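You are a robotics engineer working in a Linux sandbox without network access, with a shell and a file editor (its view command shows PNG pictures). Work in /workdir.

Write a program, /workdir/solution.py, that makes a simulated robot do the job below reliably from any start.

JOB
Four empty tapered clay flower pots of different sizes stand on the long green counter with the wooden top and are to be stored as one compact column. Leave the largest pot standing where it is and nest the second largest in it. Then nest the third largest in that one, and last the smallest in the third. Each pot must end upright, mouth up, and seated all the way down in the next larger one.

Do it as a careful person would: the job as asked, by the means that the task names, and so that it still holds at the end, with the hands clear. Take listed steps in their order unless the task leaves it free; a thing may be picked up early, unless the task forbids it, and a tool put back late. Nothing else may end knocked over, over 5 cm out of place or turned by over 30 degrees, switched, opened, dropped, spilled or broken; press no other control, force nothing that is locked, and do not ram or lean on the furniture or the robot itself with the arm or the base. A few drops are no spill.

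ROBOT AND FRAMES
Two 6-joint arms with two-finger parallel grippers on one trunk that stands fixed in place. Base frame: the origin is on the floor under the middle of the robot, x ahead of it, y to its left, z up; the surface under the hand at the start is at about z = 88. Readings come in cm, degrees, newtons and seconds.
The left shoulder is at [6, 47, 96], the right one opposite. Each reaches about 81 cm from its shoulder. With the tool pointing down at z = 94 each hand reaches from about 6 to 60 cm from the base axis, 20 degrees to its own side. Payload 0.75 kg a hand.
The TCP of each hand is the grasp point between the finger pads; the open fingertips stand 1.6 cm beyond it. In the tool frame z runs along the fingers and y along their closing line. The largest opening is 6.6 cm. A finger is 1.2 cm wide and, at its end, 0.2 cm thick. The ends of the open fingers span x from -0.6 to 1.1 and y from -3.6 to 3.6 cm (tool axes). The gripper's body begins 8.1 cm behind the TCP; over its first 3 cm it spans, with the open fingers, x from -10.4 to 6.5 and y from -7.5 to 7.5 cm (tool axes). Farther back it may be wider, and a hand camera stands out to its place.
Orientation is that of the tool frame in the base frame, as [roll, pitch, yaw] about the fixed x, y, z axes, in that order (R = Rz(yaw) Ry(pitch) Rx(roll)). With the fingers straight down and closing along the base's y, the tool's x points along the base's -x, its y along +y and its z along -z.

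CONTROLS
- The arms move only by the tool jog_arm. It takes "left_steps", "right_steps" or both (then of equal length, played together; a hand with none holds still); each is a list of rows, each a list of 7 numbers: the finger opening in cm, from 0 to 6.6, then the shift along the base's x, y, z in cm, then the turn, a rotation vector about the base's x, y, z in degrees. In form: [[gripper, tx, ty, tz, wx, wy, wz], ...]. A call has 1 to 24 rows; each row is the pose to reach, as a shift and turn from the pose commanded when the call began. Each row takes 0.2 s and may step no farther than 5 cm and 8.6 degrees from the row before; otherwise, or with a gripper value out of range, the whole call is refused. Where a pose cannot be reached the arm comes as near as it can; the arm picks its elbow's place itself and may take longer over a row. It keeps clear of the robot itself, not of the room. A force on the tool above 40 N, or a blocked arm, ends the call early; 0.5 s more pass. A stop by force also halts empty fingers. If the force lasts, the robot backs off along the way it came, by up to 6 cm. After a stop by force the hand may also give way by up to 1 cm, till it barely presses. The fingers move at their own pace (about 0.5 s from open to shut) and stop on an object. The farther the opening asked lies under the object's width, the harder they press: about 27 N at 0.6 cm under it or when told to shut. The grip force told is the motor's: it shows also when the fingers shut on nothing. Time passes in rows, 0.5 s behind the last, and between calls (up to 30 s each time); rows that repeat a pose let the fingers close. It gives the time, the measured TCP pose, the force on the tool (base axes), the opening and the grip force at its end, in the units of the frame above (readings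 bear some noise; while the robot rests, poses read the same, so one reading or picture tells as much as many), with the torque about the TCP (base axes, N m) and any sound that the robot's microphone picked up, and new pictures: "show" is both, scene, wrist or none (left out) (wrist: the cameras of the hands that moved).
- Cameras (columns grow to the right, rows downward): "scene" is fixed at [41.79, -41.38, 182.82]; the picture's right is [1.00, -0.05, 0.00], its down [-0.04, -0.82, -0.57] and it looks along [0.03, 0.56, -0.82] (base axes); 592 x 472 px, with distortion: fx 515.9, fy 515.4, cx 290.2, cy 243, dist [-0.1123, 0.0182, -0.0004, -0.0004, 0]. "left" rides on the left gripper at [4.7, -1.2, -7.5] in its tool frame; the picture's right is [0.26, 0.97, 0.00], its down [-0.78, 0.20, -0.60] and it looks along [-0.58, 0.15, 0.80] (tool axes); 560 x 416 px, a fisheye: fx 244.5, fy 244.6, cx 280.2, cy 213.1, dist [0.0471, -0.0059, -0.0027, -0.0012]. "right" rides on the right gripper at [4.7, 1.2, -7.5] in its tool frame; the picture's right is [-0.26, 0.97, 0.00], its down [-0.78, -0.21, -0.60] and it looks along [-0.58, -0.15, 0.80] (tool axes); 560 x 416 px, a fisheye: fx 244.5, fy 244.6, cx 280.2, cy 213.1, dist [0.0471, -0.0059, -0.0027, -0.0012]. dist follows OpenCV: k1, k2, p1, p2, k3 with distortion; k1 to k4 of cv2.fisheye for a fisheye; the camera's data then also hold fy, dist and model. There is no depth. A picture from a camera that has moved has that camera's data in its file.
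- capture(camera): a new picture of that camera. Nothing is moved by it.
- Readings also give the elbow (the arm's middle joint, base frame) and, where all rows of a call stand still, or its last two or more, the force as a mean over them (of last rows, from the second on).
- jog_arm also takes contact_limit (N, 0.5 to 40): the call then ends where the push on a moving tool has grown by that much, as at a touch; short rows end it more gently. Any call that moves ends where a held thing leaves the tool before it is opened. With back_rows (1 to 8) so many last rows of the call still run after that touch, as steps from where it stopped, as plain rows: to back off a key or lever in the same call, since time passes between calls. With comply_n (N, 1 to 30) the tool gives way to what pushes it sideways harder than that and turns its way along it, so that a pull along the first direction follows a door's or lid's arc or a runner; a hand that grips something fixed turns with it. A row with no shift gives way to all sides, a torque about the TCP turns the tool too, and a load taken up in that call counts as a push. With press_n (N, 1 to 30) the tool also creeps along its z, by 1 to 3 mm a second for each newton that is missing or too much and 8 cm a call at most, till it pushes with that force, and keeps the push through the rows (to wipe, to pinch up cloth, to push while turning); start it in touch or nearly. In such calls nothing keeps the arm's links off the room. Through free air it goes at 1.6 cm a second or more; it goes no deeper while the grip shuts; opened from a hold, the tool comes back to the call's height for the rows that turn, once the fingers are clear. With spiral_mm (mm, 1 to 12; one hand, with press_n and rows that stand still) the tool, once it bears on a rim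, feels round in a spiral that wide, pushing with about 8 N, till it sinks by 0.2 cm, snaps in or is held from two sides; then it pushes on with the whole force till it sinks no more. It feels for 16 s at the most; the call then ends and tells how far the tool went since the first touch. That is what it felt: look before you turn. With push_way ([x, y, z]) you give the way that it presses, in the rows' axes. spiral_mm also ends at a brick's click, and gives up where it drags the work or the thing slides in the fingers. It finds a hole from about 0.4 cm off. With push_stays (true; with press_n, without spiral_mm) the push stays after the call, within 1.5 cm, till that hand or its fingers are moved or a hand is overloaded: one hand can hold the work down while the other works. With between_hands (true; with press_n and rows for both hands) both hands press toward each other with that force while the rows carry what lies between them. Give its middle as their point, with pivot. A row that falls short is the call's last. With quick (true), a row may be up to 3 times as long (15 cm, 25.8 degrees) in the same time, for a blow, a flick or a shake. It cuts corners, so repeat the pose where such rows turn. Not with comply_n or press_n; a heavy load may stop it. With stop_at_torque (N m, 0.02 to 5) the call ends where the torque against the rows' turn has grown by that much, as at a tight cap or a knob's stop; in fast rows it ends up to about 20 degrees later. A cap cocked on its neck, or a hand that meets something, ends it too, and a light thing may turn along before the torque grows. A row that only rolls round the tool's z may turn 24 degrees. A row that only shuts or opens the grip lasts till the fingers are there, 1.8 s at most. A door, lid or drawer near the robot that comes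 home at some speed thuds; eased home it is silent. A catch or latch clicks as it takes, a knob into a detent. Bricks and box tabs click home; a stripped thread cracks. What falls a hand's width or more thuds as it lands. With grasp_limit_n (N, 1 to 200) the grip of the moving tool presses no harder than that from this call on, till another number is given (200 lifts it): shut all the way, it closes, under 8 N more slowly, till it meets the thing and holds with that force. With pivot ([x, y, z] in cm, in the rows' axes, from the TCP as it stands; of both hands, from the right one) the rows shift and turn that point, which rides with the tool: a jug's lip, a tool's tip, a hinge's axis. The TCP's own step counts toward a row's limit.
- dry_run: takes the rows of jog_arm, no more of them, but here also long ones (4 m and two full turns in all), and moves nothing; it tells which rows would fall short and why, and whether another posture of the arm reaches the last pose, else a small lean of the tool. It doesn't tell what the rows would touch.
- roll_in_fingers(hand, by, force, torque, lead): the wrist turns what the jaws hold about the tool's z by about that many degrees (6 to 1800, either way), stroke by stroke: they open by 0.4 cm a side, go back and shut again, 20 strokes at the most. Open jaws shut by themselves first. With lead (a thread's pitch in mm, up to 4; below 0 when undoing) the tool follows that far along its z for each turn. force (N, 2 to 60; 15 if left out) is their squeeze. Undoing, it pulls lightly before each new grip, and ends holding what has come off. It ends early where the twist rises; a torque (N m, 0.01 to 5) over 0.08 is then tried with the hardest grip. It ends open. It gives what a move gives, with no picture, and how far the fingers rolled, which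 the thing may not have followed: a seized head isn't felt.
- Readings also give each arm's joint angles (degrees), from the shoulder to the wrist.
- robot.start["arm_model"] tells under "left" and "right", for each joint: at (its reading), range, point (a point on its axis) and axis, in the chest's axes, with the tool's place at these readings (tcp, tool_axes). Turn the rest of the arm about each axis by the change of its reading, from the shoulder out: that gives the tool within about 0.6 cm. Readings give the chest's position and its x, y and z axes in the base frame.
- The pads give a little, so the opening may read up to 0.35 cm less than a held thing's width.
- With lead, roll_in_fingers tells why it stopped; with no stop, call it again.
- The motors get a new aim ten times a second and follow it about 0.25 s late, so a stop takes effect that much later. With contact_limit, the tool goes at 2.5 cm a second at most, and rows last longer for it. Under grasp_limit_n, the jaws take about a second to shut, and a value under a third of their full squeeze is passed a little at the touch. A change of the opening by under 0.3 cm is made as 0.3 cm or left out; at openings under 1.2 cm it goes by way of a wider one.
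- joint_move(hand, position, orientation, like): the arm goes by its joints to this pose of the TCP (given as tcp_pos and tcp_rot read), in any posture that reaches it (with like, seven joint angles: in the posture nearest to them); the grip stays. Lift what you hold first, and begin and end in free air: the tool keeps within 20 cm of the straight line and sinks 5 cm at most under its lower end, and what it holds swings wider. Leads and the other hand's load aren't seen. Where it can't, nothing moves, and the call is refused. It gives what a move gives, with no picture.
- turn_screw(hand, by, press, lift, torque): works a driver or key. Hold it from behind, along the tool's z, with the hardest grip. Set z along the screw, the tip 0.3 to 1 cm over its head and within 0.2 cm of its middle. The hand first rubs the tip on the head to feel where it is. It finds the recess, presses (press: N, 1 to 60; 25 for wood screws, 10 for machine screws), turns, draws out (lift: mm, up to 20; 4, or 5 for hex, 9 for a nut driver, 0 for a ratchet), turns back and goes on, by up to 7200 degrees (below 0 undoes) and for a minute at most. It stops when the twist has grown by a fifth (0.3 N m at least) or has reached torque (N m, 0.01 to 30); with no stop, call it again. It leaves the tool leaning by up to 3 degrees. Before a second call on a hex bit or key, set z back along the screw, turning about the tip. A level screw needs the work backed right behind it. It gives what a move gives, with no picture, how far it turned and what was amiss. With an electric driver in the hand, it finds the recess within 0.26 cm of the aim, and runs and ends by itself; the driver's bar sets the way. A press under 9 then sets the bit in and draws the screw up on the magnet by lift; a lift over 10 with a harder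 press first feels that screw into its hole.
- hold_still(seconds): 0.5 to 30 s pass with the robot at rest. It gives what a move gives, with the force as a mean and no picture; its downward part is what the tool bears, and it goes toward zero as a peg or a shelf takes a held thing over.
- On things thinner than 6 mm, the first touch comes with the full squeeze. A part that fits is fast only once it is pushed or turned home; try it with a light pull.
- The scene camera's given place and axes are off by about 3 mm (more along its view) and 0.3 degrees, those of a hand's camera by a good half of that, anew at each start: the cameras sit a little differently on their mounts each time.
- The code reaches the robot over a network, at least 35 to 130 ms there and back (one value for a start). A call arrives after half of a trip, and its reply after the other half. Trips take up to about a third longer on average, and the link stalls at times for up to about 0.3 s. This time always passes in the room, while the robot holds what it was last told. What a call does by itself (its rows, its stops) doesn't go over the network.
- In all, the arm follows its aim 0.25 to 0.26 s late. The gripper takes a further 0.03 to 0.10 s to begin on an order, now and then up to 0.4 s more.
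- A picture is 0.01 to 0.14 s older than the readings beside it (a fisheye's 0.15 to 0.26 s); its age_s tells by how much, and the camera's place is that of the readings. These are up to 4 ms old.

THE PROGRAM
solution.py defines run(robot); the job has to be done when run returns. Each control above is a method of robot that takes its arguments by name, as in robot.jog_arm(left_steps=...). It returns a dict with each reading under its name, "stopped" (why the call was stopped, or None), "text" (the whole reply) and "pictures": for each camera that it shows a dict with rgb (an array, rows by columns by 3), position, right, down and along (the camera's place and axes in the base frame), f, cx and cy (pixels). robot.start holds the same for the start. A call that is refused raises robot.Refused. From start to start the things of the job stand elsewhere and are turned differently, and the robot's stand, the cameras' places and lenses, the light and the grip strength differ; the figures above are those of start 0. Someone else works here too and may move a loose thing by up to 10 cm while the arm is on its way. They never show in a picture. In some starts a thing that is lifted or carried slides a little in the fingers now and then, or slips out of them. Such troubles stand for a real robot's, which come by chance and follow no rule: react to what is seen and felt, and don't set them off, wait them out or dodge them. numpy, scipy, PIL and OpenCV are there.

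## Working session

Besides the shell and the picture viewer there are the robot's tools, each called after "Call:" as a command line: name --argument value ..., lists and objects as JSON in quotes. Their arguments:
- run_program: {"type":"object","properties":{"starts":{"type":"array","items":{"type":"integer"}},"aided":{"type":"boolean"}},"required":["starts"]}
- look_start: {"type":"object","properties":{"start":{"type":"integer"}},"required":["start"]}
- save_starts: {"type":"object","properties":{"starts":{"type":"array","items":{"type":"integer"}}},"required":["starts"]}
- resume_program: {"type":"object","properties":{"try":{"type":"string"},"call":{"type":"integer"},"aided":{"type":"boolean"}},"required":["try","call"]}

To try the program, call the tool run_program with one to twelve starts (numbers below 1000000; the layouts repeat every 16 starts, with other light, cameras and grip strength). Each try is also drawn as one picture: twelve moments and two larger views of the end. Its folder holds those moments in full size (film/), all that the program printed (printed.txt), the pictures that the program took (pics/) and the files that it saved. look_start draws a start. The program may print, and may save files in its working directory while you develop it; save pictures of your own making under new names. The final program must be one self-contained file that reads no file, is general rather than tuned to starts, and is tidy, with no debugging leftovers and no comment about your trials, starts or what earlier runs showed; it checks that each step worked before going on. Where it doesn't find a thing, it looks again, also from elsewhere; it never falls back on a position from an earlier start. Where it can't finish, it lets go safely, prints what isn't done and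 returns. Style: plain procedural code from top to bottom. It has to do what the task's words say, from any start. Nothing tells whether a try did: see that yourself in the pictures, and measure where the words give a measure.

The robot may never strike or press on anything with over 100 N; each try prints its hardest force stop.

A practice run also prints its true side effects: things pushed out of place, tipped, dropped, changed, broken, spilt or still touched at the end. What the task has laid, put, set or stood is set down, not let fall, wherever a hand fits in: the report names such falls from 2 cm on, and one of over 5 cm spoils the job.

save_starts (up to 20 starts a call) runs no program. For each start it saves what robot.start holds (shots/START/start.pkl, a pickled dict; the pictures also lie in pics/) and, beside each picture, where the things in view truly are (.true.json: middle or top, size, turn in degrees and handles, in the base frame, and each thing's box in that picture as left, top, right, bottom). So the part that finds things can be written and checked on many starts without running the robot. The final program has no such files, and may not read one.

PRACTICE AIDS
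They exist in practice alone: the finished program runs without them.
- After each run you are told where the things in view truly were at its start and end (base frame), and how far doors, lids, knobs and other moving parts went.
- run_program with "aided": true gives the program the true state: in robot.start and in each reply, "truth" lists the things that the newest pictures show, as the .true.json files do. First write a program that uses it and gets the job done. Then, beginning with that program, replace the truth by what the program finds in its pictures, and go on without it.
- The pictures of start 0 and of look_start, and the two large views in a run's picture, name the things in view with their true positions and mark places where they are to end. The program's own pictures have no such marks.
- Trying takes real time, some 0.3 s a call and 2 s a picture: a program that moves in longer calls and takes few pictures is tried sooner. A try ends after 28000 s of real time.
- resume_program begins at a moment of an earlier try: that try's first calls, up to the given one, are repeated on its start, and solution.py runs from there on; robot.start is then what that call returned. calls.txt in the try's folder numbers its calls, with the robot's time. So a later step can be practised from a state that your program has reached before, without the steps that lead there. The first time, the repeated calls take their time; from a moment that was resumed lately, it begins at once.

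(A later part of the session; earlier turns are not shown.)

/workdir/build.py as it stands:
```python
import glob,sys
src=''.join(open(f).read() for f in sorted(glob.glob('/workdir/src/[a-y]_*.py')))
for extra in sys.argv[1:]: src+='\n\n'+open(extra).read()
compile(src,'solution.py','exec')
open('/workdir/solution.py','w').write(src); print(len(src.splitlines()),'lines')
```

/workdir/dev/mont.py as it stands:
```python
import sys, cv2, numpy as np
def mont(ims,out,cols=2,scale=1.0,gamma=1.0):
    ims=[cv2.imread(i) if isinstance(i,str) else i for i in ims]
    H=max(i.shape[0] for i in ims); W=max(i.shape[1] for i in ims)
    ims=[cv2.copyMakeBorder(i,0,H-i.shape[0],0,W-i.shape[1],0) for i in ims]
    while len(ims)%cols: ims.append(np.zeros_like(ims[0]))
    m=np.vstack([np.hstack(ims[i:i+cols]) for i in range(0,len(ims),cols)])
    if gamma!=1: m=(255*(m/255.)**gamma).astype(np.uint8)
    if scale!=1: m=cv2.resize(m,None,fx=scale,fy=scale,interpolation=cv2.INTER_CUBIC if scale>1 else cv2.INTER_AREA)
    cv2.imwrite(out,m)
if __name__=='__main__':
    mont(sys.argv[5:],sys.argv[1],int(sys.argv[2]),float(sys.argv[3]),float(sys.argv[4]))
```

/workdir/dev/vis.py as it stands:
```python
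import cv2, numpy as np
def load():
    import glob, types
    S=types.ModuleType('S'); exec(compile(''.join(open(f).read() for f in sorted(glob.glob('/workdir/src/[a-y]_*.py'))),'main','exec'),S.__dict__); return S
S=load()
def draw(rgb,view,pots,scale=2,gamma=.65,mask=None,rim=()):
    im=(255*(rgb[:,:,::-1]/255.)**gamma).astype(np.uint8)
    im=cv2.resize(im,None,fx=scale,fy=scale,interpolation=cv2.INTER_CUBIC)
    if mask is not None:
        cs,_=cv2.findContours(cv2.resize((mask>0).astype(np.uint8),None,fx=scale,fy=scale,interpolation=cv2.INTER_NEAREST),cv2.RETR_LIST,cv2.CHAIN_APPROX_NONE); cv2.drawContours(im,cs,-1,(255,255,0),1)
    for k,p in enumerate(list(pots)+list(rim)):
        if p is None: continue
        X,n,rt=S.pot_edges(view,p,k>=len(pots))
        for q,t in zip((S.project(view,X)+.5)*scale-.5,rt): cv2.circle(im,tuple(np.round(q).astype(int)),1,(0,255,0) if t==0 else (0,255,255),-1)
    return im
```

Call:
run_program --starts '[0,1,4,5,7,8,11,12]' --aided true

```text
start 0: the program ran to its end; ended at 322 s after 182 calls; force stops 0; side effects: none; picture: runs/047_start0/film.png
truly, at the start (base frame, cm): clay pot middle [38.8, 6.1, 92.0], turned 137.0 degrees; clay pot top [58.9, 3.8, 88.5], turned 113.0 degrees; clay pot middle [67.5, -15.3, 91.1], turned -100.0 degrees; clay pot top [38.8, 6.1, 88.5], turned 137.0 degrees; clay pot middle [43.6, -11.6, 90.7], turned -49.0 degrees; clay pot top [67.5, -15.3, 88.5], turned -100.0 degrees; batter jug middle [41.9, 54.8, 93.0], turned 30.0 degrees; coffee mill crank middle [70.5, -18.8, 109.5], turned to 0.0 degrees (shut 0.0, open 360.0); clay pot middle [58.9, 3.8, 92.9], turned 113.0 degrees
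truly, at the end (base frame, cm): clay pot middle [38.8, 6.1, 92.0], turned 137.0 degrees; clay pot top [58.9, 3.8, 88.5], turned 113.0 degrees; clay pot middle [37.2, -5.0, 91.1], turned -121.0 degrees; clay pot top [38.8, 6.1, 88.5], turned 137.0 degrees; clay pot middle [48.3, -5.9, 90.7], turned -12.0 degrees; clay pot top [37.2, -5.0, 88.5], turned -121.0 degrees; batter jug middle [41.9, 54.8, 93.0], turned 30.0 degrees; slice of bread middle [37.4, -63.0, 88.7]; kettle lid middle [60.1, -53.5, 109.5], turned to -0.0 degrees (shut 0.0, open 82.0); kettle middle [60.0, -56.3, 99.4], turned -90.0 degrees; kettle base middle [60.0, -53.2, 89.1], turned -90.0 degrees; slice of bread middle [37.4, -78.0, 88.7]
truly, parts that move: coffee mill crank turns from 0 (shut) to 360 (open) degrees: 0 at the start, 0 to 0 on the way, 0 at the end; Bougies drawer slides from 0 (shut) to 409 (open) mm: 0 at the start, 0 to 0 on the way, 0 at the end; kettle lid turns from 0 (shut) to 82 (open) degrees: -0 at the start, -0 to -0 on the way, -0 at the end; kettle switch turns from 0 (shut) to 14 (open) degrees: 0 at the start, 0 to 0 on the way, 0 at the end; Moules drawer slides from 0 (shut) to 409 (open) mm: 0 at the start, 0 to 0 on the way, 0 at the end
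invert 7 True t180 at [60. -8.] ok2/66; fumble 6 True t78 at [56. -3.] ok1/26;

start 1: the program ran to its end; ended at 274 s after 177 calls; force stops 0; side effects: clay pot tipped; picture: runs/047_start1/film.png
truly, at the start (base frame, cm): clay pot middle [29.2, -0.5, 92.0], turned 57.0 degrees; clay pot top [50.3, -6.0, 88.5], turned 122.0 degrees; clay pot middle [55.9, -26.6, 91.1], turned -19.0 degrees; clay pot top [29.2, -0.5, 88.5], turned 57.0 degrees; clay pot middle [36.6, -26.7, 90.7], turned 53.0 degrees; clay pot top [55.9, -26.6, 88.5], turned -19.0 degrees; batter jug middle [36.9, 39.8, 93.0], turned 30.0 degrees; waffle iron lid middle [47.8, 67.0, 98.0], turned to -0.0 degrees (shut 0.0, open 105.0); coffee mill crank middle [65.5, -33.8, 109.5], turned to 0.0 degrees (shut 0.0, open 360.0); waffle iron middle [49.5, 67.0, 92.7], turned -90.0 degrees; clay pot middle [50.3, -6.0, 92.9], turned 122.0 degrees; cream jug middle [62.6, 32.6, 94.0], turned 10.0 degrees
truly, at the end (base frame, cm): clay pot middle [52.5, -10.1, 101.9], turned 53.0 degrees; clay pot top [50.3, -6.0, 88.5], turned 123.0 degrees; clay pot middle [36.6, -13.5, 91.1], turned -52.0 degrees; clay pot top [52.5, -10.1, 98.4], turned 53.0 degrees; clay pot middle [44.7, -9.0, 90.4], turned 6.0 degrees; clay pot top [36.6, -13.5, 88.5], turned -52.0 degrees; batter jug middle [36.9, 39.8, 93.0], turned 30.0 degrees; waffle iron lid middle [47.8, 67.0, 98.0], turned to -0.0 degrees (shut 0.0, open 105.0); kettle lid middle [55.1, -68.5, 109.5], turned to -0.0 degrees (shut 0.0, open 82.0); waffle iron middle [49.5, 67.0, 92.7], turned -90.0 degrees; kettle switch middle [45.3, -73.7, 91.8], turned to 0.0 degrees (shut 0.0, open 14.0); kettle middle [55.0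, -71.3, 99.4], turned -90.0 degrees; coffee mill crank middle [65.5, -33.8, 109.5], turned to 0.0 degrees (shut 0.0, open 360.0); slice of bread middle [32.4, -78.0, 88.7]; kettle base middle [55.0, -68.2, 89.1], turned -90.0 degrees; cream jug middle [62.6, 32.6, 94.0], turned 10.0 degrees
truly, parts that move: waffle iron lid turns from 0 (shut) to 105 (open) degrees: -0 at the start, -0 to -0 on the way, -0 at the end; coffee mill crank turns from 0 (shut) to 360 (open) degrees: 0 at the start, 0 to 0 on the way, 0 at the end; Bougies drawer slides from 0 (shut) to 409 (open) mm: 0 at the start, 0 to 0 on the way, 0 at the end; kettle lid turns from 0 (shut) to 82 (open) degrees: -0 at the start, -0 to -0 on the way, -0 at the end; Bouchons drawer slides from 0 (shut) to 409 (open) mm: 0 at the start, 0 to 0 on the way, 0 at the end; kettle switch turns from 0 (shut) to 14 (open) degrees: 0 at the start, 0 to 0 on the way, 0 at the end; waffle iron switch turns from 0 (shut) to 48 (open) degrees: 0 at the start, 0 to 0 on the way, 0 at the end; Moules drawer slides from 0 (shut) to 409 (open) mm: 0 at the start, 0 to 0 on the way, 0 at the end
invert 7 True t180 at [ 36. -11.] ok2/50; fumble 6 True t77 at [45. -9.] noplan; fumble 9 True t0 at [ 52. -10.] -;

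start 4: the program ran to its end; ended at 288 s after 174 calls; force stops 0; side effects: none; picture: runs/047_start4/film.png
truly, at the start (base frame, cm): clay pot middle [33.7, 1.9, 92.0], turned -3.0 degrees; clay pot middle [66.2, -16.6, 91.1], turned -90.0 degrees; clay pot top [33.7, 1.9, 88.5], turned -3.0 degrees; clay pot middle [40.4, -10.9, 90.7], turned 79.0 degrees; clay pot top [66.2, -16.6, 88.5], turned -90.0 degrees; batter jug middle [41.9, 44.8, 93.0], turned 30.0 degrees; clay pot middle [52.5, 0.2, 92.9], turned 113.0 degrees; waffle iron lid middle [52.8, 72.0, 98.0], turned to -0.0 degrees (shut 0.0, open 105.0); waffle iron middle [54.5, 72.0, 92.7], turned -90.0 degrees
truly, at the end (base frame, cm): clay pot middle [54.8, 8.0, 92.8], turned -2.0 degrees; clay pot top [52.4, 0.2, 88.5], turned 113.0 degrees; clay pot middle [52.0, -6.8, 91.6], turned -66.0 degrees; clay pot top [54.4, 6.5, 89.6], turned -2.0 degrees; clay pot middle [41.5, -10.8, 90.7], turned 29.0 degrees; clay pot top [52.2, -6.0, 89.1], turned -66.0 degrees; batter jug middle [41.9, 44.8, 93.0], turned 30.0 degrees; kettle lid middle [60.1, -63.5, 109.5], turned to -0.0 degrees (shut 0.0, open 82.0); slice of bread middle [37.4, -73.0, 88.7]; kettle switch middle [50.3, -68.7, 91.8], turned to 0.0 degrees (shut 0.0, open 14.0); waffle iron lid middle [52.8, 72.0, 98.0], turned to -0.0 degrees (shut 0.0, open 105.0); kettle middle [60.0, -66.3, 99.4], turned -90.0 degrees; kettle base middle [60.0, -63.2, 89.1], turned -90.0 degrees; waffle iron middle [54.5, 72.0, 92.7], turned -90.0 degrees
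truly, parts that move: waffle iron lid turns from 0 (shut) to 105 (open) degrees: -0 at the start, -0 to -0 on the way, -0 at the end; coffee mill crank turns from 0 (shut) to 360 (open) degrees: 0 at the start, 0 to 0 on the way, 0 at the end; Bougies drawer slides from 0 (shut) to 409 (open) mm: 0 at the start, 0 to 0 on the way, 0 at the end; kettle lid turns from 0 (shut) to 82 (open) degrees: -0 at the start, -0 to -0 on the way, -0 at the end; Moules drawer slides from 0 (shut) to 409 (open) mm: 0 at the start, 0 to 0 on the way, 0 at the end; Bouchons drawer slides from 0 (shut) to 409 (open) mm: 0 at the start, 0 to 0 on the way, 0 at the end; kettle switch turns from 0 (shut) to 14 (open) degrees: 0 at the start, 0 to 0 on the way, 0 at the end; waffle iron switch turns from 0 (shut) to 48 (open) degrees: 0 at the start, 0 to 0 on the way, 0 at the end
invert 6 False t78 at [ 43. -12.] ok1/25; fumble 7 True t17 at [52. -7.] -; fumble 9 True t26 at [55.  8.] notfound;

start 5: the program ran to its end; ended at 331 s after 181 calls; force stops 0; side effects: none; picture: runs/047_start5/film.png
truly, at the start (base frame, cm): clay pot middle [36.6, 15.0, 92.0], turned 40.0 degrees; clay pot middle [57.0, -12.5, 91.1], turned 159.0 degrees; clay pot top [36.6, 15.0, 88.5], turned 40.0 degrees; clay pot middle [38.8, -5.9, 90.7], turned 25.0 degrees; clay pot top [57.0, -12.5, 88.5], turned 159.0 degrees; clay pot middle [54.9, 0.4, 92.9], turned -89.0 degrees
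truly, at the end (base frame, cm): clay pot middle [36.6, 15.0, 92.0], turned 40.0 degrees; clay pot top [54.9, 0.4, 88.5], turned -89.0 degrees; clay pot middle [48.8, 3.6, 91.7], turned 128.0 degrees; clay pot top [36.6, 15.0, 88.5], turned 40.0 degrees; clay pot middle [40.8, -3.0, 90.7], turned 50.0 degrees; clay pot top [49.8, 3.3, 89.3], turned 128.0 degrees; slice of bread middle [37.4, -63.0, 88.7]; kettle lid middle [60.1, -53.5, 109.5], turned to -0.0 degrees (shut 0.0, open 82.0); kettle switch middle [50.4, -58.7, 91.8], turned to 0.0 degrees (shut 0.0, open 14.0); kettle middle [60.0, -56.3, 99.4], turned -90.0 degrees; kettle base middle [60.0, -53.2, 89.1], turned -90.0 degrees; slice of bread middle [37.4, -78.0, 88.7]
truly, parts that move: coffee mill crank turns from 0 (shut) to 360 (open) degrees: 0 at the start, 0 to 0 on the way, 0 at the end; kettle lid turns from 0 (shut) to 82 (open) degrees: -0 at the start, -0 to -0 on the way, -0 at the end; Bougies drawer slides from 0 (shut) to 409 (open) mm: 0 at the start, 0 to 0 on the way, 0 at the end; kettle switch turns from 0 (shut) to 14 (open) degrees: 0 at the start, 0 to 0 on the way, 0 at the end; Moules drawer slides from 0 (shut) to 409 (open) mm: 0 at the start, 0 to 0 on the way, 0 at the end; Bouchons drawer slides from 0 (shut) to 409 (open) mm: 0 at the start, 0 to 0 on the way, 0 at the end
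invert 6 True t180 at [ 47. -10.] ok2/56; fumble 7 True t23 at [49.  4.] notfound;

start 7: the program ran to its end; ended at 378 s after 214 calls; force stops 0; side effects: none; picture: runs/047_start7/film.png
truly, at the start (base frame, cm): clay pot middle [37.6, -3.9, 92.0], turned -115.0 degrees; clay pot top [50.7, -10.3, 88.5], turned 92.0 degrees; clay pot middle [63.9, -33.9, 91.1], turned -96.0 degrees; clay pot top [37.6, -3.9, 88.5], turned -115.0 degrees; clay pot middle [36.1, -21.4, 90.7], turned -45.0 degrees; clay pot top [63.9, -33.9, 88.5], turned -96.0 degrees; batter jug middle [41.9, 39.8, 93.0], turned 30.0 degrees; clay pot middle [50.7, -10.3, 92.9], turned 92.0 degrees; waffle iron lid middle [52.8, 67.0, 98.0], turned to -0.0 degrees (shut 0.0, open 105.0); waffle iron middle [54.5, 67.0, 92.7], turned -90.0 degrees; coffee mill crank middle [70.5, -33.8, 109.5], turned to 0.0 degrees (shut 0.0, open 360.0)
truly, at the end (base frame, cm): clay pot middle [39.2, -3.7, 92.0], turned 29.0 degrees; clay pot top [50.7, -10.3, 88.5], turned 92.0 degrees; clay pot middle [37.4, -20.3, 91.1], turned -52.0 degrees; clay pot top [39.2, -3.7, 88.5], turned 29.0 degrees; clay pot middle [38.7, 8.0, 90.7], turned -66.0 degrees; clay pot top [37.4, -20.3, 88.5], turned -52.0 degrees; batter jug middle [41.9, 39.8, 93.0], turned 30.0 degrees; waffle iron lid middle [52.8, 67.0, 98.0], turned to -0.0 degrees (shut 0.0, open 105.0); kettle lid middle [60.1, -68.5, 109.5], turned to -0.0 degrees (shut 0.0, open 82.0); waffle iron switch middle [43.3, 73.0, 91.2], turned to 0.0 degrees (shut 0.0, open 48.0); slice of bread middle [37.4, -78.0, 88.7]; kettle switch middle [50.3, -73.7, 91.8], turned to 0.0 degrees (shut 0.0, open 14.0); waffle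 iron middle [54.5, 67.0, 92.7], turned -90.0 degrees; kettle middle [60.0, -71.3, 99.4], turned -90.0 degrees; coffee mill crank middle [70.5, -33.8, 109.5], turned to 0.0 degrees (shut 0.0, open 360.0)
truly, parts that move: waffle iron lid turns from 0 (shut) to 105 (open) degrees: -0 at the start, -0 to -0 on the way, -0 at the end; coffee mill crank turns from 0 (shut) to 360 (open) degrees: 0 at the start, 0 to 0 on the way, 0 at the end; Bougies drawer slides from 0 (shut) to 409 (open) mm: 0 at the start, 0 to 0 on the way, 0 at the end; Moules drawer slides from 0 (shut) to 409 (open) mm: 0 at the start, 0 to 0 on the way, 0 at the end; waffle iron switch turns from 0 (shut) to 48 (open) degrees: 0 at the start, 0 to 0 on the way, 0 at the end; Bouchons drawer slides from 0 (shut) to 409 (open) mm: 0 at the start, 0 to 0 on the way, 0 at the end; Serviettes drawer slides from 0 (shut) to 409 (open) mm: 0 at the start, 0 to 0 on the way, 0 at the end; kettle lid turns from 0 (shut) to 82 (open) degrees: -0 at the start, -0 to -0 on the way, -0 at the end
invert 6 True t180 at [ 38. -18.] ok2/50; fumble 7 True t78 at [ 42. -14.] ok1/24; fumble 9 True t78 at [ 47. -21.] ok1/25;

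start 8: the program ran to its end; ended at 304 s after 176 calls; force stops 0; side effects: none; picture: runs/047_start8/film.png
truly, at the start (base frame, cm): clay pot middle [32.8, 4.8, 92.0], turned -7.0 degrees; clay pot top [46.6, -5.0, 88.5], turned 82.0 degrees; clay pot middle [50.2, -28.8, 91.1], turned 179.0 degrees; clay pot top [32.8, 4.8, 88.5], turned -7.0 degrees; clay pot middle [36.1, -31.2, 90.7], turned -96.0 degrees; clay pot top [50.2, -28.8, 88.5], turned 179.0 degrees; batter jug middle [36.9, 39.8, 93.0], turned 30.0 degrees; waffle iron lid middle [47.8, 67.0, 98.0], turned to -0.0 degrees (shut 0.0, open 105.0); waffle iron middle [49.5, 67.0, 92.7], turned -90.0 degrees; coffee mill crank middle [65.6, -33.8, 109.5], turned to 0.0 degrees (shut 0.0, open 360.0); clay pot middle [46.6, -5.0, 92.9], turned 82.0 degrees; cream jug middle [62.6, 32.6, 94.0], turned 10.0 degrees
truly, at the end (base frame, cm): clay pot middle [32.8, 4.8, 92.0], turned -7.0 degrees; clay pot top [46.6, -5.0, 88.5], turned 82.0 degrees; clay pot middle [35.3, -9.8, 91.1], turned -114.0 degrees; clay pot top [32.8, 4.8, 88.5], turned -7.0 degrees; clay pot middle [38.1, -19.9, 90.7], turned -128.0 degrees; clay pot top [35.3, -9.8, 88.5], turned -114.0 degrees; batter jug middle [36.9, 39.8, 93.0], turned 30.0 degrees; waffle iron lid middle [47.8, 67.0, 98.0], turned to -0.0 degrees (shut 0.0, open 105.0); kettle lid middle [55.1, -68.5, 109.5], turned to -0.0 degrees (shut 0.0, open 82.0); waffle iron middle [49.5, 67.0, 92.7], turned -90.0 degrees; kettle switch middle [45.4, -73.7, 91.8], turned to 0.0 degrees (shut 0.0, open 14.0); coffee mill crank middle [65.6, -33.8, 109.5], turned to 0.0 degrees (shut 0.0, open 360.0); kettle middle [55.0,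 -71.3, 99.4], turned -90.0 degrees; slice of bread middle [32.4, -78.0, 88.7]; kettle base middle [55.0, -68.2, 89.1], turned -90.0 degrees; cream jug middle [62.6, 32.6, 94.0], turned 10.0 degrees
truly, parts that move: waffle iron lid turns from 0 (shut) to 105 (open) degrees: -0 at the start, -0 to -0 on the way, -0 at the end; coffee mill crank turns from 0 (shut) to 360 (open) degrees: 0 at the start, 0 to 0 on the way, 0 at the end; Bougies drawer slides from 0 (shut) to 409 (open) mm: 0 at the start, 0 to 0 on the way, 0 at the end; kettle lid turns from 0 (shut) to 82 (open) degrees: -0 at the start, -0 to -0 on the way, -0 at the end; Moules drawer slides from 0 (shut) to 409 (open) mm: 0 at the start, 0 to 0 on the way, 0 at the end; Bouchons drawer slides from 0 (shut) to 409 (open) mm: 0 at the start, 0 to 0 on the way, 0 at the end; kettle switch turns from 0 (shut) to 14 (open) degrees: 0 at the start, 0 to 0 on the way, 0 at the end
invert 6 True t180 at [ 41. -18.] ok2/55; fumble 7 True t78 at [38. -9.] ok1/31;

start 11: the program ran to its end; ended at 221 s after 131 calls; force stops 0; side effects: clay pot tipped; clay pot tipped; picture: runs/047_start11/film.png
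truly, at the start (base frame, cm): clay pot middle [34.3, 8.6, 92.0], turned 1.0 degrees; clay pot middle [55.6, -20.2, 91.1], turned 134.0 degrees; clay pot top [34.3, 8.6, 88.5], turned 1.0 degrees; clay pot middle [35.7, -8.3, 90.7], turned 39.0 degrees; clay pot top [55.6, -20.2, 88.5], turned 134.0 degrees; batter jug middle [41.9, 54.8, 93.0], turned 30.0 degrees; clay pot middle [52.9, 2.9, 92.9], turned 11.0 degrees; coffee mill crank middle [70.6, -18.8, 109.5], turned to 0.0 degrees (shut 0.0, open 360.0)
truly, at the end (base frame, cm): clay pot middle [63.3, 7.8, 91.6], turned 105.0 degrees; clay pot top [52.9, 2.8, 88.5], turned 10.0 degrees; clay pot middle [41.5, -2.3, 91.1], turned -32.0 degrees; clay pot top [60.0, 6.7, 90.8], turned 105.0 degrees; clay pot middle [53.0, 3.3, 93.1], turned -20.0 degrees; clay pot top [41.5, -2.3, 88.5], turned -32.0 degrees; batter jug middle [41.9, 54.8, 93.0], turned 30.0 degrees; slice of bread middle [37.4, -63.0, 88.7]; kettle lid middle [60.1, -53.5, 109.5], turned to -0.0 degrees (shut 0.0, open 82.0); kettle switch middle [50.4, -58.7, 91.8], turned to 0.0 degrees (shut 0.0, open 14.0); kettle middle [60.0, -56.3, 99.4], turned -90.0 degrees; kettle base middle [60.0, -53.2, 89.1], turned -90.0 degrees; slice of bread middle [37.4, -78.0, 88.7]
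truly, parts that move: coffee mill crank turns from 0 (shut) to 360 (open) degrees: 0 at the start, 0 to 0 on the way, 0 at the end; kettle lid turns from 0 (shut) to 82 (open) degrees: -0 at the start, -0 to -0 on the way, -0 at the end; Bougies drawer slides from 0 (shut) to 409 (open) mm: 0 at the start, 0 to 0 on the way, 0 at the end; kettle switch turns from 0 (shut) to 14 (open) degrees: 0 at the start, 0 to 0 on the way, 0 at the end; Moules drawer slides from 0 (shut) to 409 (open) mm: 0 at the start, 0 to 0 on the way, 0 at the end; Bouchons drawer slides from 0 (shut) to 409 (open) mm: 0 at the start, 0 to 0 on the way, 0 at the end
invert 7 False t78 at [44.  5.] ok1/33; fumble 6 True t92 at [53.  3.] IN; fumble 9 True t78 at [63.  8.] noplan;

start 12: the program ran to its end; ended at 320 s after 179 calls; force stops 0; side effects: clay pot tipped; picture: runs/047_start12/film.png
truly, at the start (base frame, cm): clay pot middle [29.8, 20.4, 92.0], turned 89.0 degrees; clay pot top [45.0, 6.1, 88.5], turned 110.0 degrees; clay pot middle [49.5, -16.7, 91.1], turned -134.0 degrees; clay pot top [29.8, 20.4, 88.5], turned 89.0 degrees; clay pot middle [28.7, -6.3, 90.7], turned -138.0 degrees; kettle lid middle [55.1, -58.5, 109.5], turned to -0.0 degrees (shut 0.0, open 82.0); clay pot middle [45.0, 6.1, 92.9], turned 110.0 degrees; kettle switch middle [45.3, -63.7, 91.8], turned to 0.0 degrees (shut 0.0, open 14.0); slice of bread middle [32.4, -68.0, 88.7]; kettle middle [55.0, -61.3, 99.4], turned -90.0 degrees; kettle base middle [55.0, -58.2, 89.1], turned -90.0 degrees; coffee mill crank middle [65.5, -23.8, 109.5], turned to 0.0 degrees (shut 0.0, open 360.0); slice of bread middle [32.4, -83.0, 88.7]
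truly, at the end (base frame, cm): clay pot middle [29.8, 20.4, 92.0], turned 89.0 degrees; clay pot top [45.0, 6.1, 88.5], turned 110.0 degrees; clay pot middle [33.0, 7.6, 91.1], turned -127.0 degrees; clay pot top [29.8, 20.4, 88.5], turned 89.0 degrees; clay pot middle [39.6, 9.4, 90.4], turned 115.0 degrees; clay pot top [33.0, 7.6, 88.5], turned -127.0 degrees; kettle lid middle [55.1, -58.5, 109.5], turned to -0.0 degrees (shut 0.0, open 82.0); kettle switch middle [45.3, -63.7, 91.8], turned to 0.0 degrees (shut 0.0, open 14.0); slice of bread middle [32.4, -68.0, 88.7]; kettle middle [55.0, -61.3, 99.4], turned -90.0 degrees; kettle base middle [55.0, -58.2, 89.1], turned -90.0 degrees; cream jug middle [62.6, 42.6, 94.0], turned 10.0 degrees; slice of bread middle [32.4, -83.0, 88.7]; coffee mill crank middle [65.5, -23.8, 109.5], turned to 0.0 degrees (shut 0.0, open 360.0)
truly, parts that move: kettle lid turns from 0 (shut) to 82 (open) degrees: -0 at the start, -0 to -0 on the way, -0 at the end; kettle switch turns from 0 (shut) to 14 (open) degrees: 0 at the start, 0 to 0 on the way, 0 at the end; coffee mill crank turns from 0 (shut) to 360 (open) degrees: 0 at the start, 0 to 0 on the way, 0 at the end; waffle iron lid turns from 0 (shut) to 105 (open) degrees: -0 at the start, -0 to -0 on the way, -0 at the end; Bougies drawer slides from 0 (shut) to 409 (open) mm: 0 at the start, 0 to 0 on the way, 0 at the end; Moules drawer slides from 0 (shut) to 409 (open) mm: 0 at the start, 0 to 0 on the way, 0 at the end; Bouchons drawer slides from 0 (shut) to 409 (open) mm: 0 at the start, 0 to 0 on the way, 0 at the end
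invert 7 True t180 at [44. -9.] ok2/56; fumble 6 True t78 at [40.  9.] notfound;
```

```bash
cd /workdir && python build.py >/dev/null; for p in 02 030 031 032 033 034 035 036 037 038 046; do python dev/t_loss.py $p; done | cut -c1-150
```

```text
028_start11 131 l 6 foot h 12.0 at [55. 16.] col d 13 off [3. 1.] -> (array([-5., -3.]), 't', 78, '') travel<carry
028_start15 42 r 9 foot h 4.2 at [ 46. -12.] col d 0 off [-2.  4.] -> (array([-0., -0.]), 't', 0, 'IN') lower_into_column<nest
028_start22 136 r 6 foot h 5.7 at [ 49. -14.] col d 13 off [-1.  2.] -> (array([ 3., -5.]), 't', 0, '') travel<carry
029_start20 40 r 7 foot h 0.6 at [52.  0.] col d 0 off [-0. -1.] -> (array([ 0., -1.]), 't', 2, 'IN') back_off<twist
032_start25 94 l 7 foot h 2.1 at [44. 18.] col d 15 off [2. 2.] -> (array([-2.,  0.]), 't', 0, '') travel<carry
032_start31 75 r 7 foot h 3.2 at [ 59. -22.] col d 17 off [ 2. -1.] -> (array([3., 5.]), 't', 0, '') travel<carry
032_start33 81 r 7 foot h 12.3 at [ 49. -17.] col d 11 off [ 2. -2.] -> (array([2., 2.]), 't', 78, '') travel<carry
032_start39 88 r 7 foot h 2.9 at [ 54. -28.] col d 18 off [ 1. -3.] -> (array([4., 0.]), 't', 0, '') travel<carry
032_start39 109 r 7 foot h 5.7 at [ 48. -23.] col d 12 off [0. 3.] -> (array([ 3., -6.]), 't', 0, '') travel<carry
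035_start2 125 r 7 foot h 3.5 at [ 58. -29.] col d 22 off [ 2. -2.] -> (array([ 2., -0.]), 't', 0, '') travel<carry
036_start48 52 l 9 foot h 10.9 at [59.  4.] col d 0 off [4. 2.] -> (array([-0., -0.]), 't', 0, 'IN') lower_into_column<nest
036_start48 99 l 7 foot h 11.8 at [58. 10.] col d 7 off [2. 1.] -> (array([7., 7.]), 't', 180, '') lower_into_column<nest
036_start56 74 r 7 foot h 2.7 at [ 45. -23.] col d 17 off [-1.  3.] -> (array([ 3., -4.]), 't', 0, '') travel<carry
036_start58 196 l 6 foot h 2.7 at [38. -6.] col d 25 off [3. 0.] -> (array([-20.,  -1.]), 't', 78, '') pick<nest
037_start58 97 r 7 foot h 8.3 at [67. -9.] col d 17 off [ 2. -1.] -> (array([0., 1.]), 't', 0, '') travel<carry
038_start69 53 l 9 foot h 2.6 at [40.  8.] col d 16 off [-2. -5.] -> (array([1., 7.]), 't', 0, '') travel<carry
038_start73 149 l 6 foot h 2.2 at [37. -2.] col d 19 off [2. 2.] -> (array([-1., -1.]), 't', 0, '') pick<nest
038_start73 183 l 6 foot h 2.6 at [37.  3.] col d 17 off [2. 2.] -> (array([-3., -5.]), 't', 0, '') travel<carry
038_start73 209 l 6 foot h 2.2 at [35. -2.] col d 21 off [3. 2.] -> (array([-2., -1.]), 't', 0, '') pick<nest
046_start105 153 l 6 foot h 4.9 at [54.  7.] col d 0 off [3. 1.] -> (array([-0.,  0.]), 't', 1, 'IN') lower_into_column<nest
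046_start48 126 l 7 foot h 2.4 at [45.  4.] col d 14 off [-2. -3.] -> (array([-0.,  2.]), 't', 0, '') travel<carry
```

```bash
cd /workdir && for r in 047_start12 047_start5 047_start4; do echo == $r; grep -E "HARNESS|find_pots" runs/$r/trace.txt | tail -14 | cut -c1-140; done; cat dev/lg.py | head -30
```

```text
== 047_start12
HARNESS result ok2/56
#122 find_pots: 11:[45.1 5.6]1.21 7:[33.2 7.8]1.12 9:[30.0 19.8]1.05
#124 find_pots: 11:[45.1 5.6]1.21 7:[33.1 7.2]1.18 6:[31.3 -11.8]1.10 9:[30.0 19.8]1.05
#136 find_pots: 6:[31.6 -11.2]inf 7:[33.2 7.2]1.26 11:[45.2 5.7]1.15 9:[29.9 19.9]1.07
HARNESS fumble 6 True t78 at [40.  9.]
#148 find_pots: 11:[45.1 5.6]1.21 9:[30.0 19.8]1.05 7:[33.1 7.8]0.90
#151 find_pots: 11:[45.1 5.6]1.21 9:[30.0 19.7]1.08 7:[33.3 7.0]1.02
#156 find_pots: 11:[45.1 5.6]1.21 9:[30.0 19.8]1.05 7:[33.1 7.8]0.90
#160 find_pots: 11:[45.1 5.6]1.21 9:[29.9 21.3]1.20 7:[33.1 7.8]0.90
#164 find_pots: 11:[45.1 5.6]1.21 9:[30.0 19.8]1.05 7:[33.1 7.8]0.90
#167 find_pots: 11:[45.1 5.6]1.21 9:[30.0 19.8]1.05 7:[33.1 7.8]0.90
#171 find_pots: 11:[45.1 5.6]1.21 9:[30.0 19.8]1.05 7:[33.1 7.8]0.90
#176 find_pots: 11:[45.1 5.6]1.21 9:[30.0 19.8]1.05 7:[33.1 7.8]0.90
HARNESS result notfound
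== 047_start5
#65 find_pots: 6L118:[47.4 -9.9]inf 9:[36.6 14.2]1.31 11:[55.0 -0.4]1.08 7:[57.2 -13.1]1.01
#96 find_pots: 6L106:[42.9 -9.2]inf 9:[36.6 14.2]1.30 11:[55.1 -0.4]1.20 7:[57.3 -13.1]1.04
HARNESS result ok2/56
#138 find_pots: 7:[58.5 -11.8]inf 6:[41.0 -3.8]1.27 9:[36.6 14.2]1.26 11:[55.0 -0.3]1.19
HARNESS fumble 7 True t23 at [49.  4.]
#149 find_pots: 9:[36.6 14.2]1.30 6:[41.0 -3.8]1.24 11:[55.0 -0.3]1.20
#152 find_pots: 6:[41.0 -3.8]1.31 9:[36.6 14.2]1.30 11:[55.0 -0.3]1.20
#155 find_pots: 9:[36.6 14.2]1.30 11:[55.0 -0.3]1.20 6:[40.9 -2.1]0.90
#160 find_pots: 9:[36.6 14.2]1.30 11:[55.0 -0.3]1.20 6:[38.5 -3.2]0.99
#164 find_pots: 9:[36.6 14.2]1.30 11:[55.0 -0.3]1.20 6:[40.9 -2.1]0.90
#167 find_pots: 9:[36.6 14.2]1.30 11:[55.0 -0.3]1.20 6:[41.1 -2.3]1.05
#172 find_pots: 9:[36.6 14.2]1.30 11:[55.0 -0.3]1.20 6:[40.9 -2.1]0.90
#178 find_pots: 9:[36.6 14.2]1.30 11:[55.0 -0.3]1.20 6:[40.9 -2.1]0.90
HARNESS result notfound
== 047_start4
#102 find_pots: 7:[66.3 -16.7]inf 9:[33.4 2.0]1.16 11:[52.3 0.4]1.00 6:[41.1 -10.0]1.00
HARNESS fumble 7 True t17 at [52. -7.]
HARNESS result -
#129 find_pots: 9:[33.6 2.5]inf 6:[41.4 -10.6]1.26 11:[52.3 0.4]1.09
HARNESS fumble 9 True t26 at [55.  8.]
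#142 find_pots: 11:[52.3 0.4]1.24 6:[41.3 -10.7]1.12
#145 find_pots: 11:[52.3 0.4]1.24 6:[41.3 -10.7]1.16
#148 find_pots: 11:[52.3 0.4]1.24 6:[41.1 -10.0]0.90
#152 find_pots: 11:[52.3 0.4]1.24 6:[41.1 -10.0]0.90
#156 find_pots: 11:[52.3 0.4]1.24 6:[40.5 -10.2]0.91
#159 find_pots: 6:[41.2 -8.5]1.27 11:[52.3 0.4]1.24
#165 find_pots: 11:[52.3 0.4]1.24 6:[42.2 -11.0]0.98
#171 find_pots: 11:[52.3 0.4]1.24 6:[41.1 -10.0]0.90
HARNESS result notfound
import pickle,cv2,numpy as np,sys
from vis import S,draw
from mont import mont
def load(run):
    L=pickle.load(open(f'/workdir/runs/{run}/log.pkl','rb')); return L
def view(L,i):
    e=L[i]; shot=dict(e[2]); shot['rgb']=cv2.imdecode(shot['rgb'],1); v=S.make_view(shot,*e[3]); v['rgb']=shot['rgb']; v['truth']=e[4]; v['args']=e[3]; v['where']=e[5]; return v
def fits(L,i): return [e for e in L if e[0]=='fit' and e[1]==i]
def mask(v,e): return np.unpackbits(e[5])[:v['open'].size].reshape(v['open'].shape).astype(np.float32)
def show(v,F,label,scale=1.2):
    im=draw(v['rgb'],v,[f for f,r in F if not r],scale,rim=[f for f,r in F if r],mask=v['open'] if v['args'] else None)
    if v['args']: im=im[:int(340*scale),int(50*scale):int(510*scale)]
    im=im.copy(); cv2.putText(im,label,(5,18),0,.55,(255,255,255),2); return im
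if __name__=='__main__':
    o=[]; sc=1.2; cols=3
    for a in sys.argv[1:]:
        if a.startswith('x'): sc=float(a[1:])
        elif a.startswith('c'): cols=int(a[1:])
        elif '_' in a: L=load(a); run=a
        else:
            v=view(L,int(a)); F=fits(L,int(a))
            o.append(show(v,[(e[7],e[6]) for e in F],f"{run[4:]} {a} "+' '.join(f"{e[7]['size']:.0f}:{e[7]['match']:.2f}" for e in F),sc))
    mont(o,'/workdir/tmp/a.png',cols)
```

```bash
cd /workdir/dev && cat t_find2.py; for r in 047_start12 047_start5 047_start4; do grep -E " view " ../runs/$r/trace.txt | tail -9 | awk '{printf "%s ",$3}'; echo; done
```

```text
import os; os.environ['OMP_NUM_THREADS']=os.environ['OPENBLAS_NUM_THREADS']='1'
import sys,glob,numpy as np
from multiprocessing import Pool
import lg; from vis import S
def job(run):
    L=lg.load(run); out=[]; P={}
    for i,e in enumerate(L):
        if e[0]!='view': continue
        now={round(t['size'][0]):t for t in e[4] or [] if t['name']=='clay pot' and 'centre' in t}; P.update(now)
        if 'search' not in e[5]: continue
        v=lg.view(L,i); col=np.array(P[11]['centre']) if 11 in P else None
        sizes=[D for D in S.SIZES if D==11 or round(D) not in P or col is None or S.gap(np.array(P[round(D)]['centre']),col)>1.5]
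        F=S.find_pots(v,sizes,{}); txt=''; bad=0;miss=0;good=0
        for D in sizes:
            t=P.get(round(D)); f=F.get(D)
            if f is None:
                if t is not None and round(D) in now: miss+=1; txt+=f" miss{D:.0f}t{t['tilt']}"
                continue
            tilt=S.angle(f['axis'],S.UP)
            if t is None: continue
            d=S.gap(S.middle_of(f),np.array(t['centre']))
            if d>4 or abs(tilt-t['tilt'])>30: bad+=1; txt+=f" BAD{D:.0f} t{tilt:.0f}/{t['tilt']} d{d:.0f} s{f['score']:.2f}"
            else:
                good+=1
                if t['tilt']>100: txt+=f" inv{D:.0f} d{d:.1f} s{f['score']:.2f}"
        out.append((good,bad,miss,f"{run} {i} {v['model'] or 'scene'}{txt}" if 'BAD' in txt or 'inv' in txt or 't180' in txt else ''))
    return out
if __name__=='__main__':
    runs=sorted(f.split('/')[-2] for a in sys.argv[1:] for f in glob.glob(f'/workdir/runs/{a}*/log.pkl'))
    R=sum(Pool(2).map(job,runs,1),[])
    for r in R:
        if r[3]: print(r[3])
    print('views',len(R),'good/bad/miss',np.sum([r[:3] for r in R],0))
228 239 244 252 258 264 268 274 282 
230 239 244 248 256 262 266 274 284 
212 222 227 231 237 243 247 257 267 
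```

```bash
cd /workdir/dev && python lg.py x0.85 c3 047_start12 228 244 252 047_start5 230 244 256 047_start4 212 227 237
```

```text
(no output)
```

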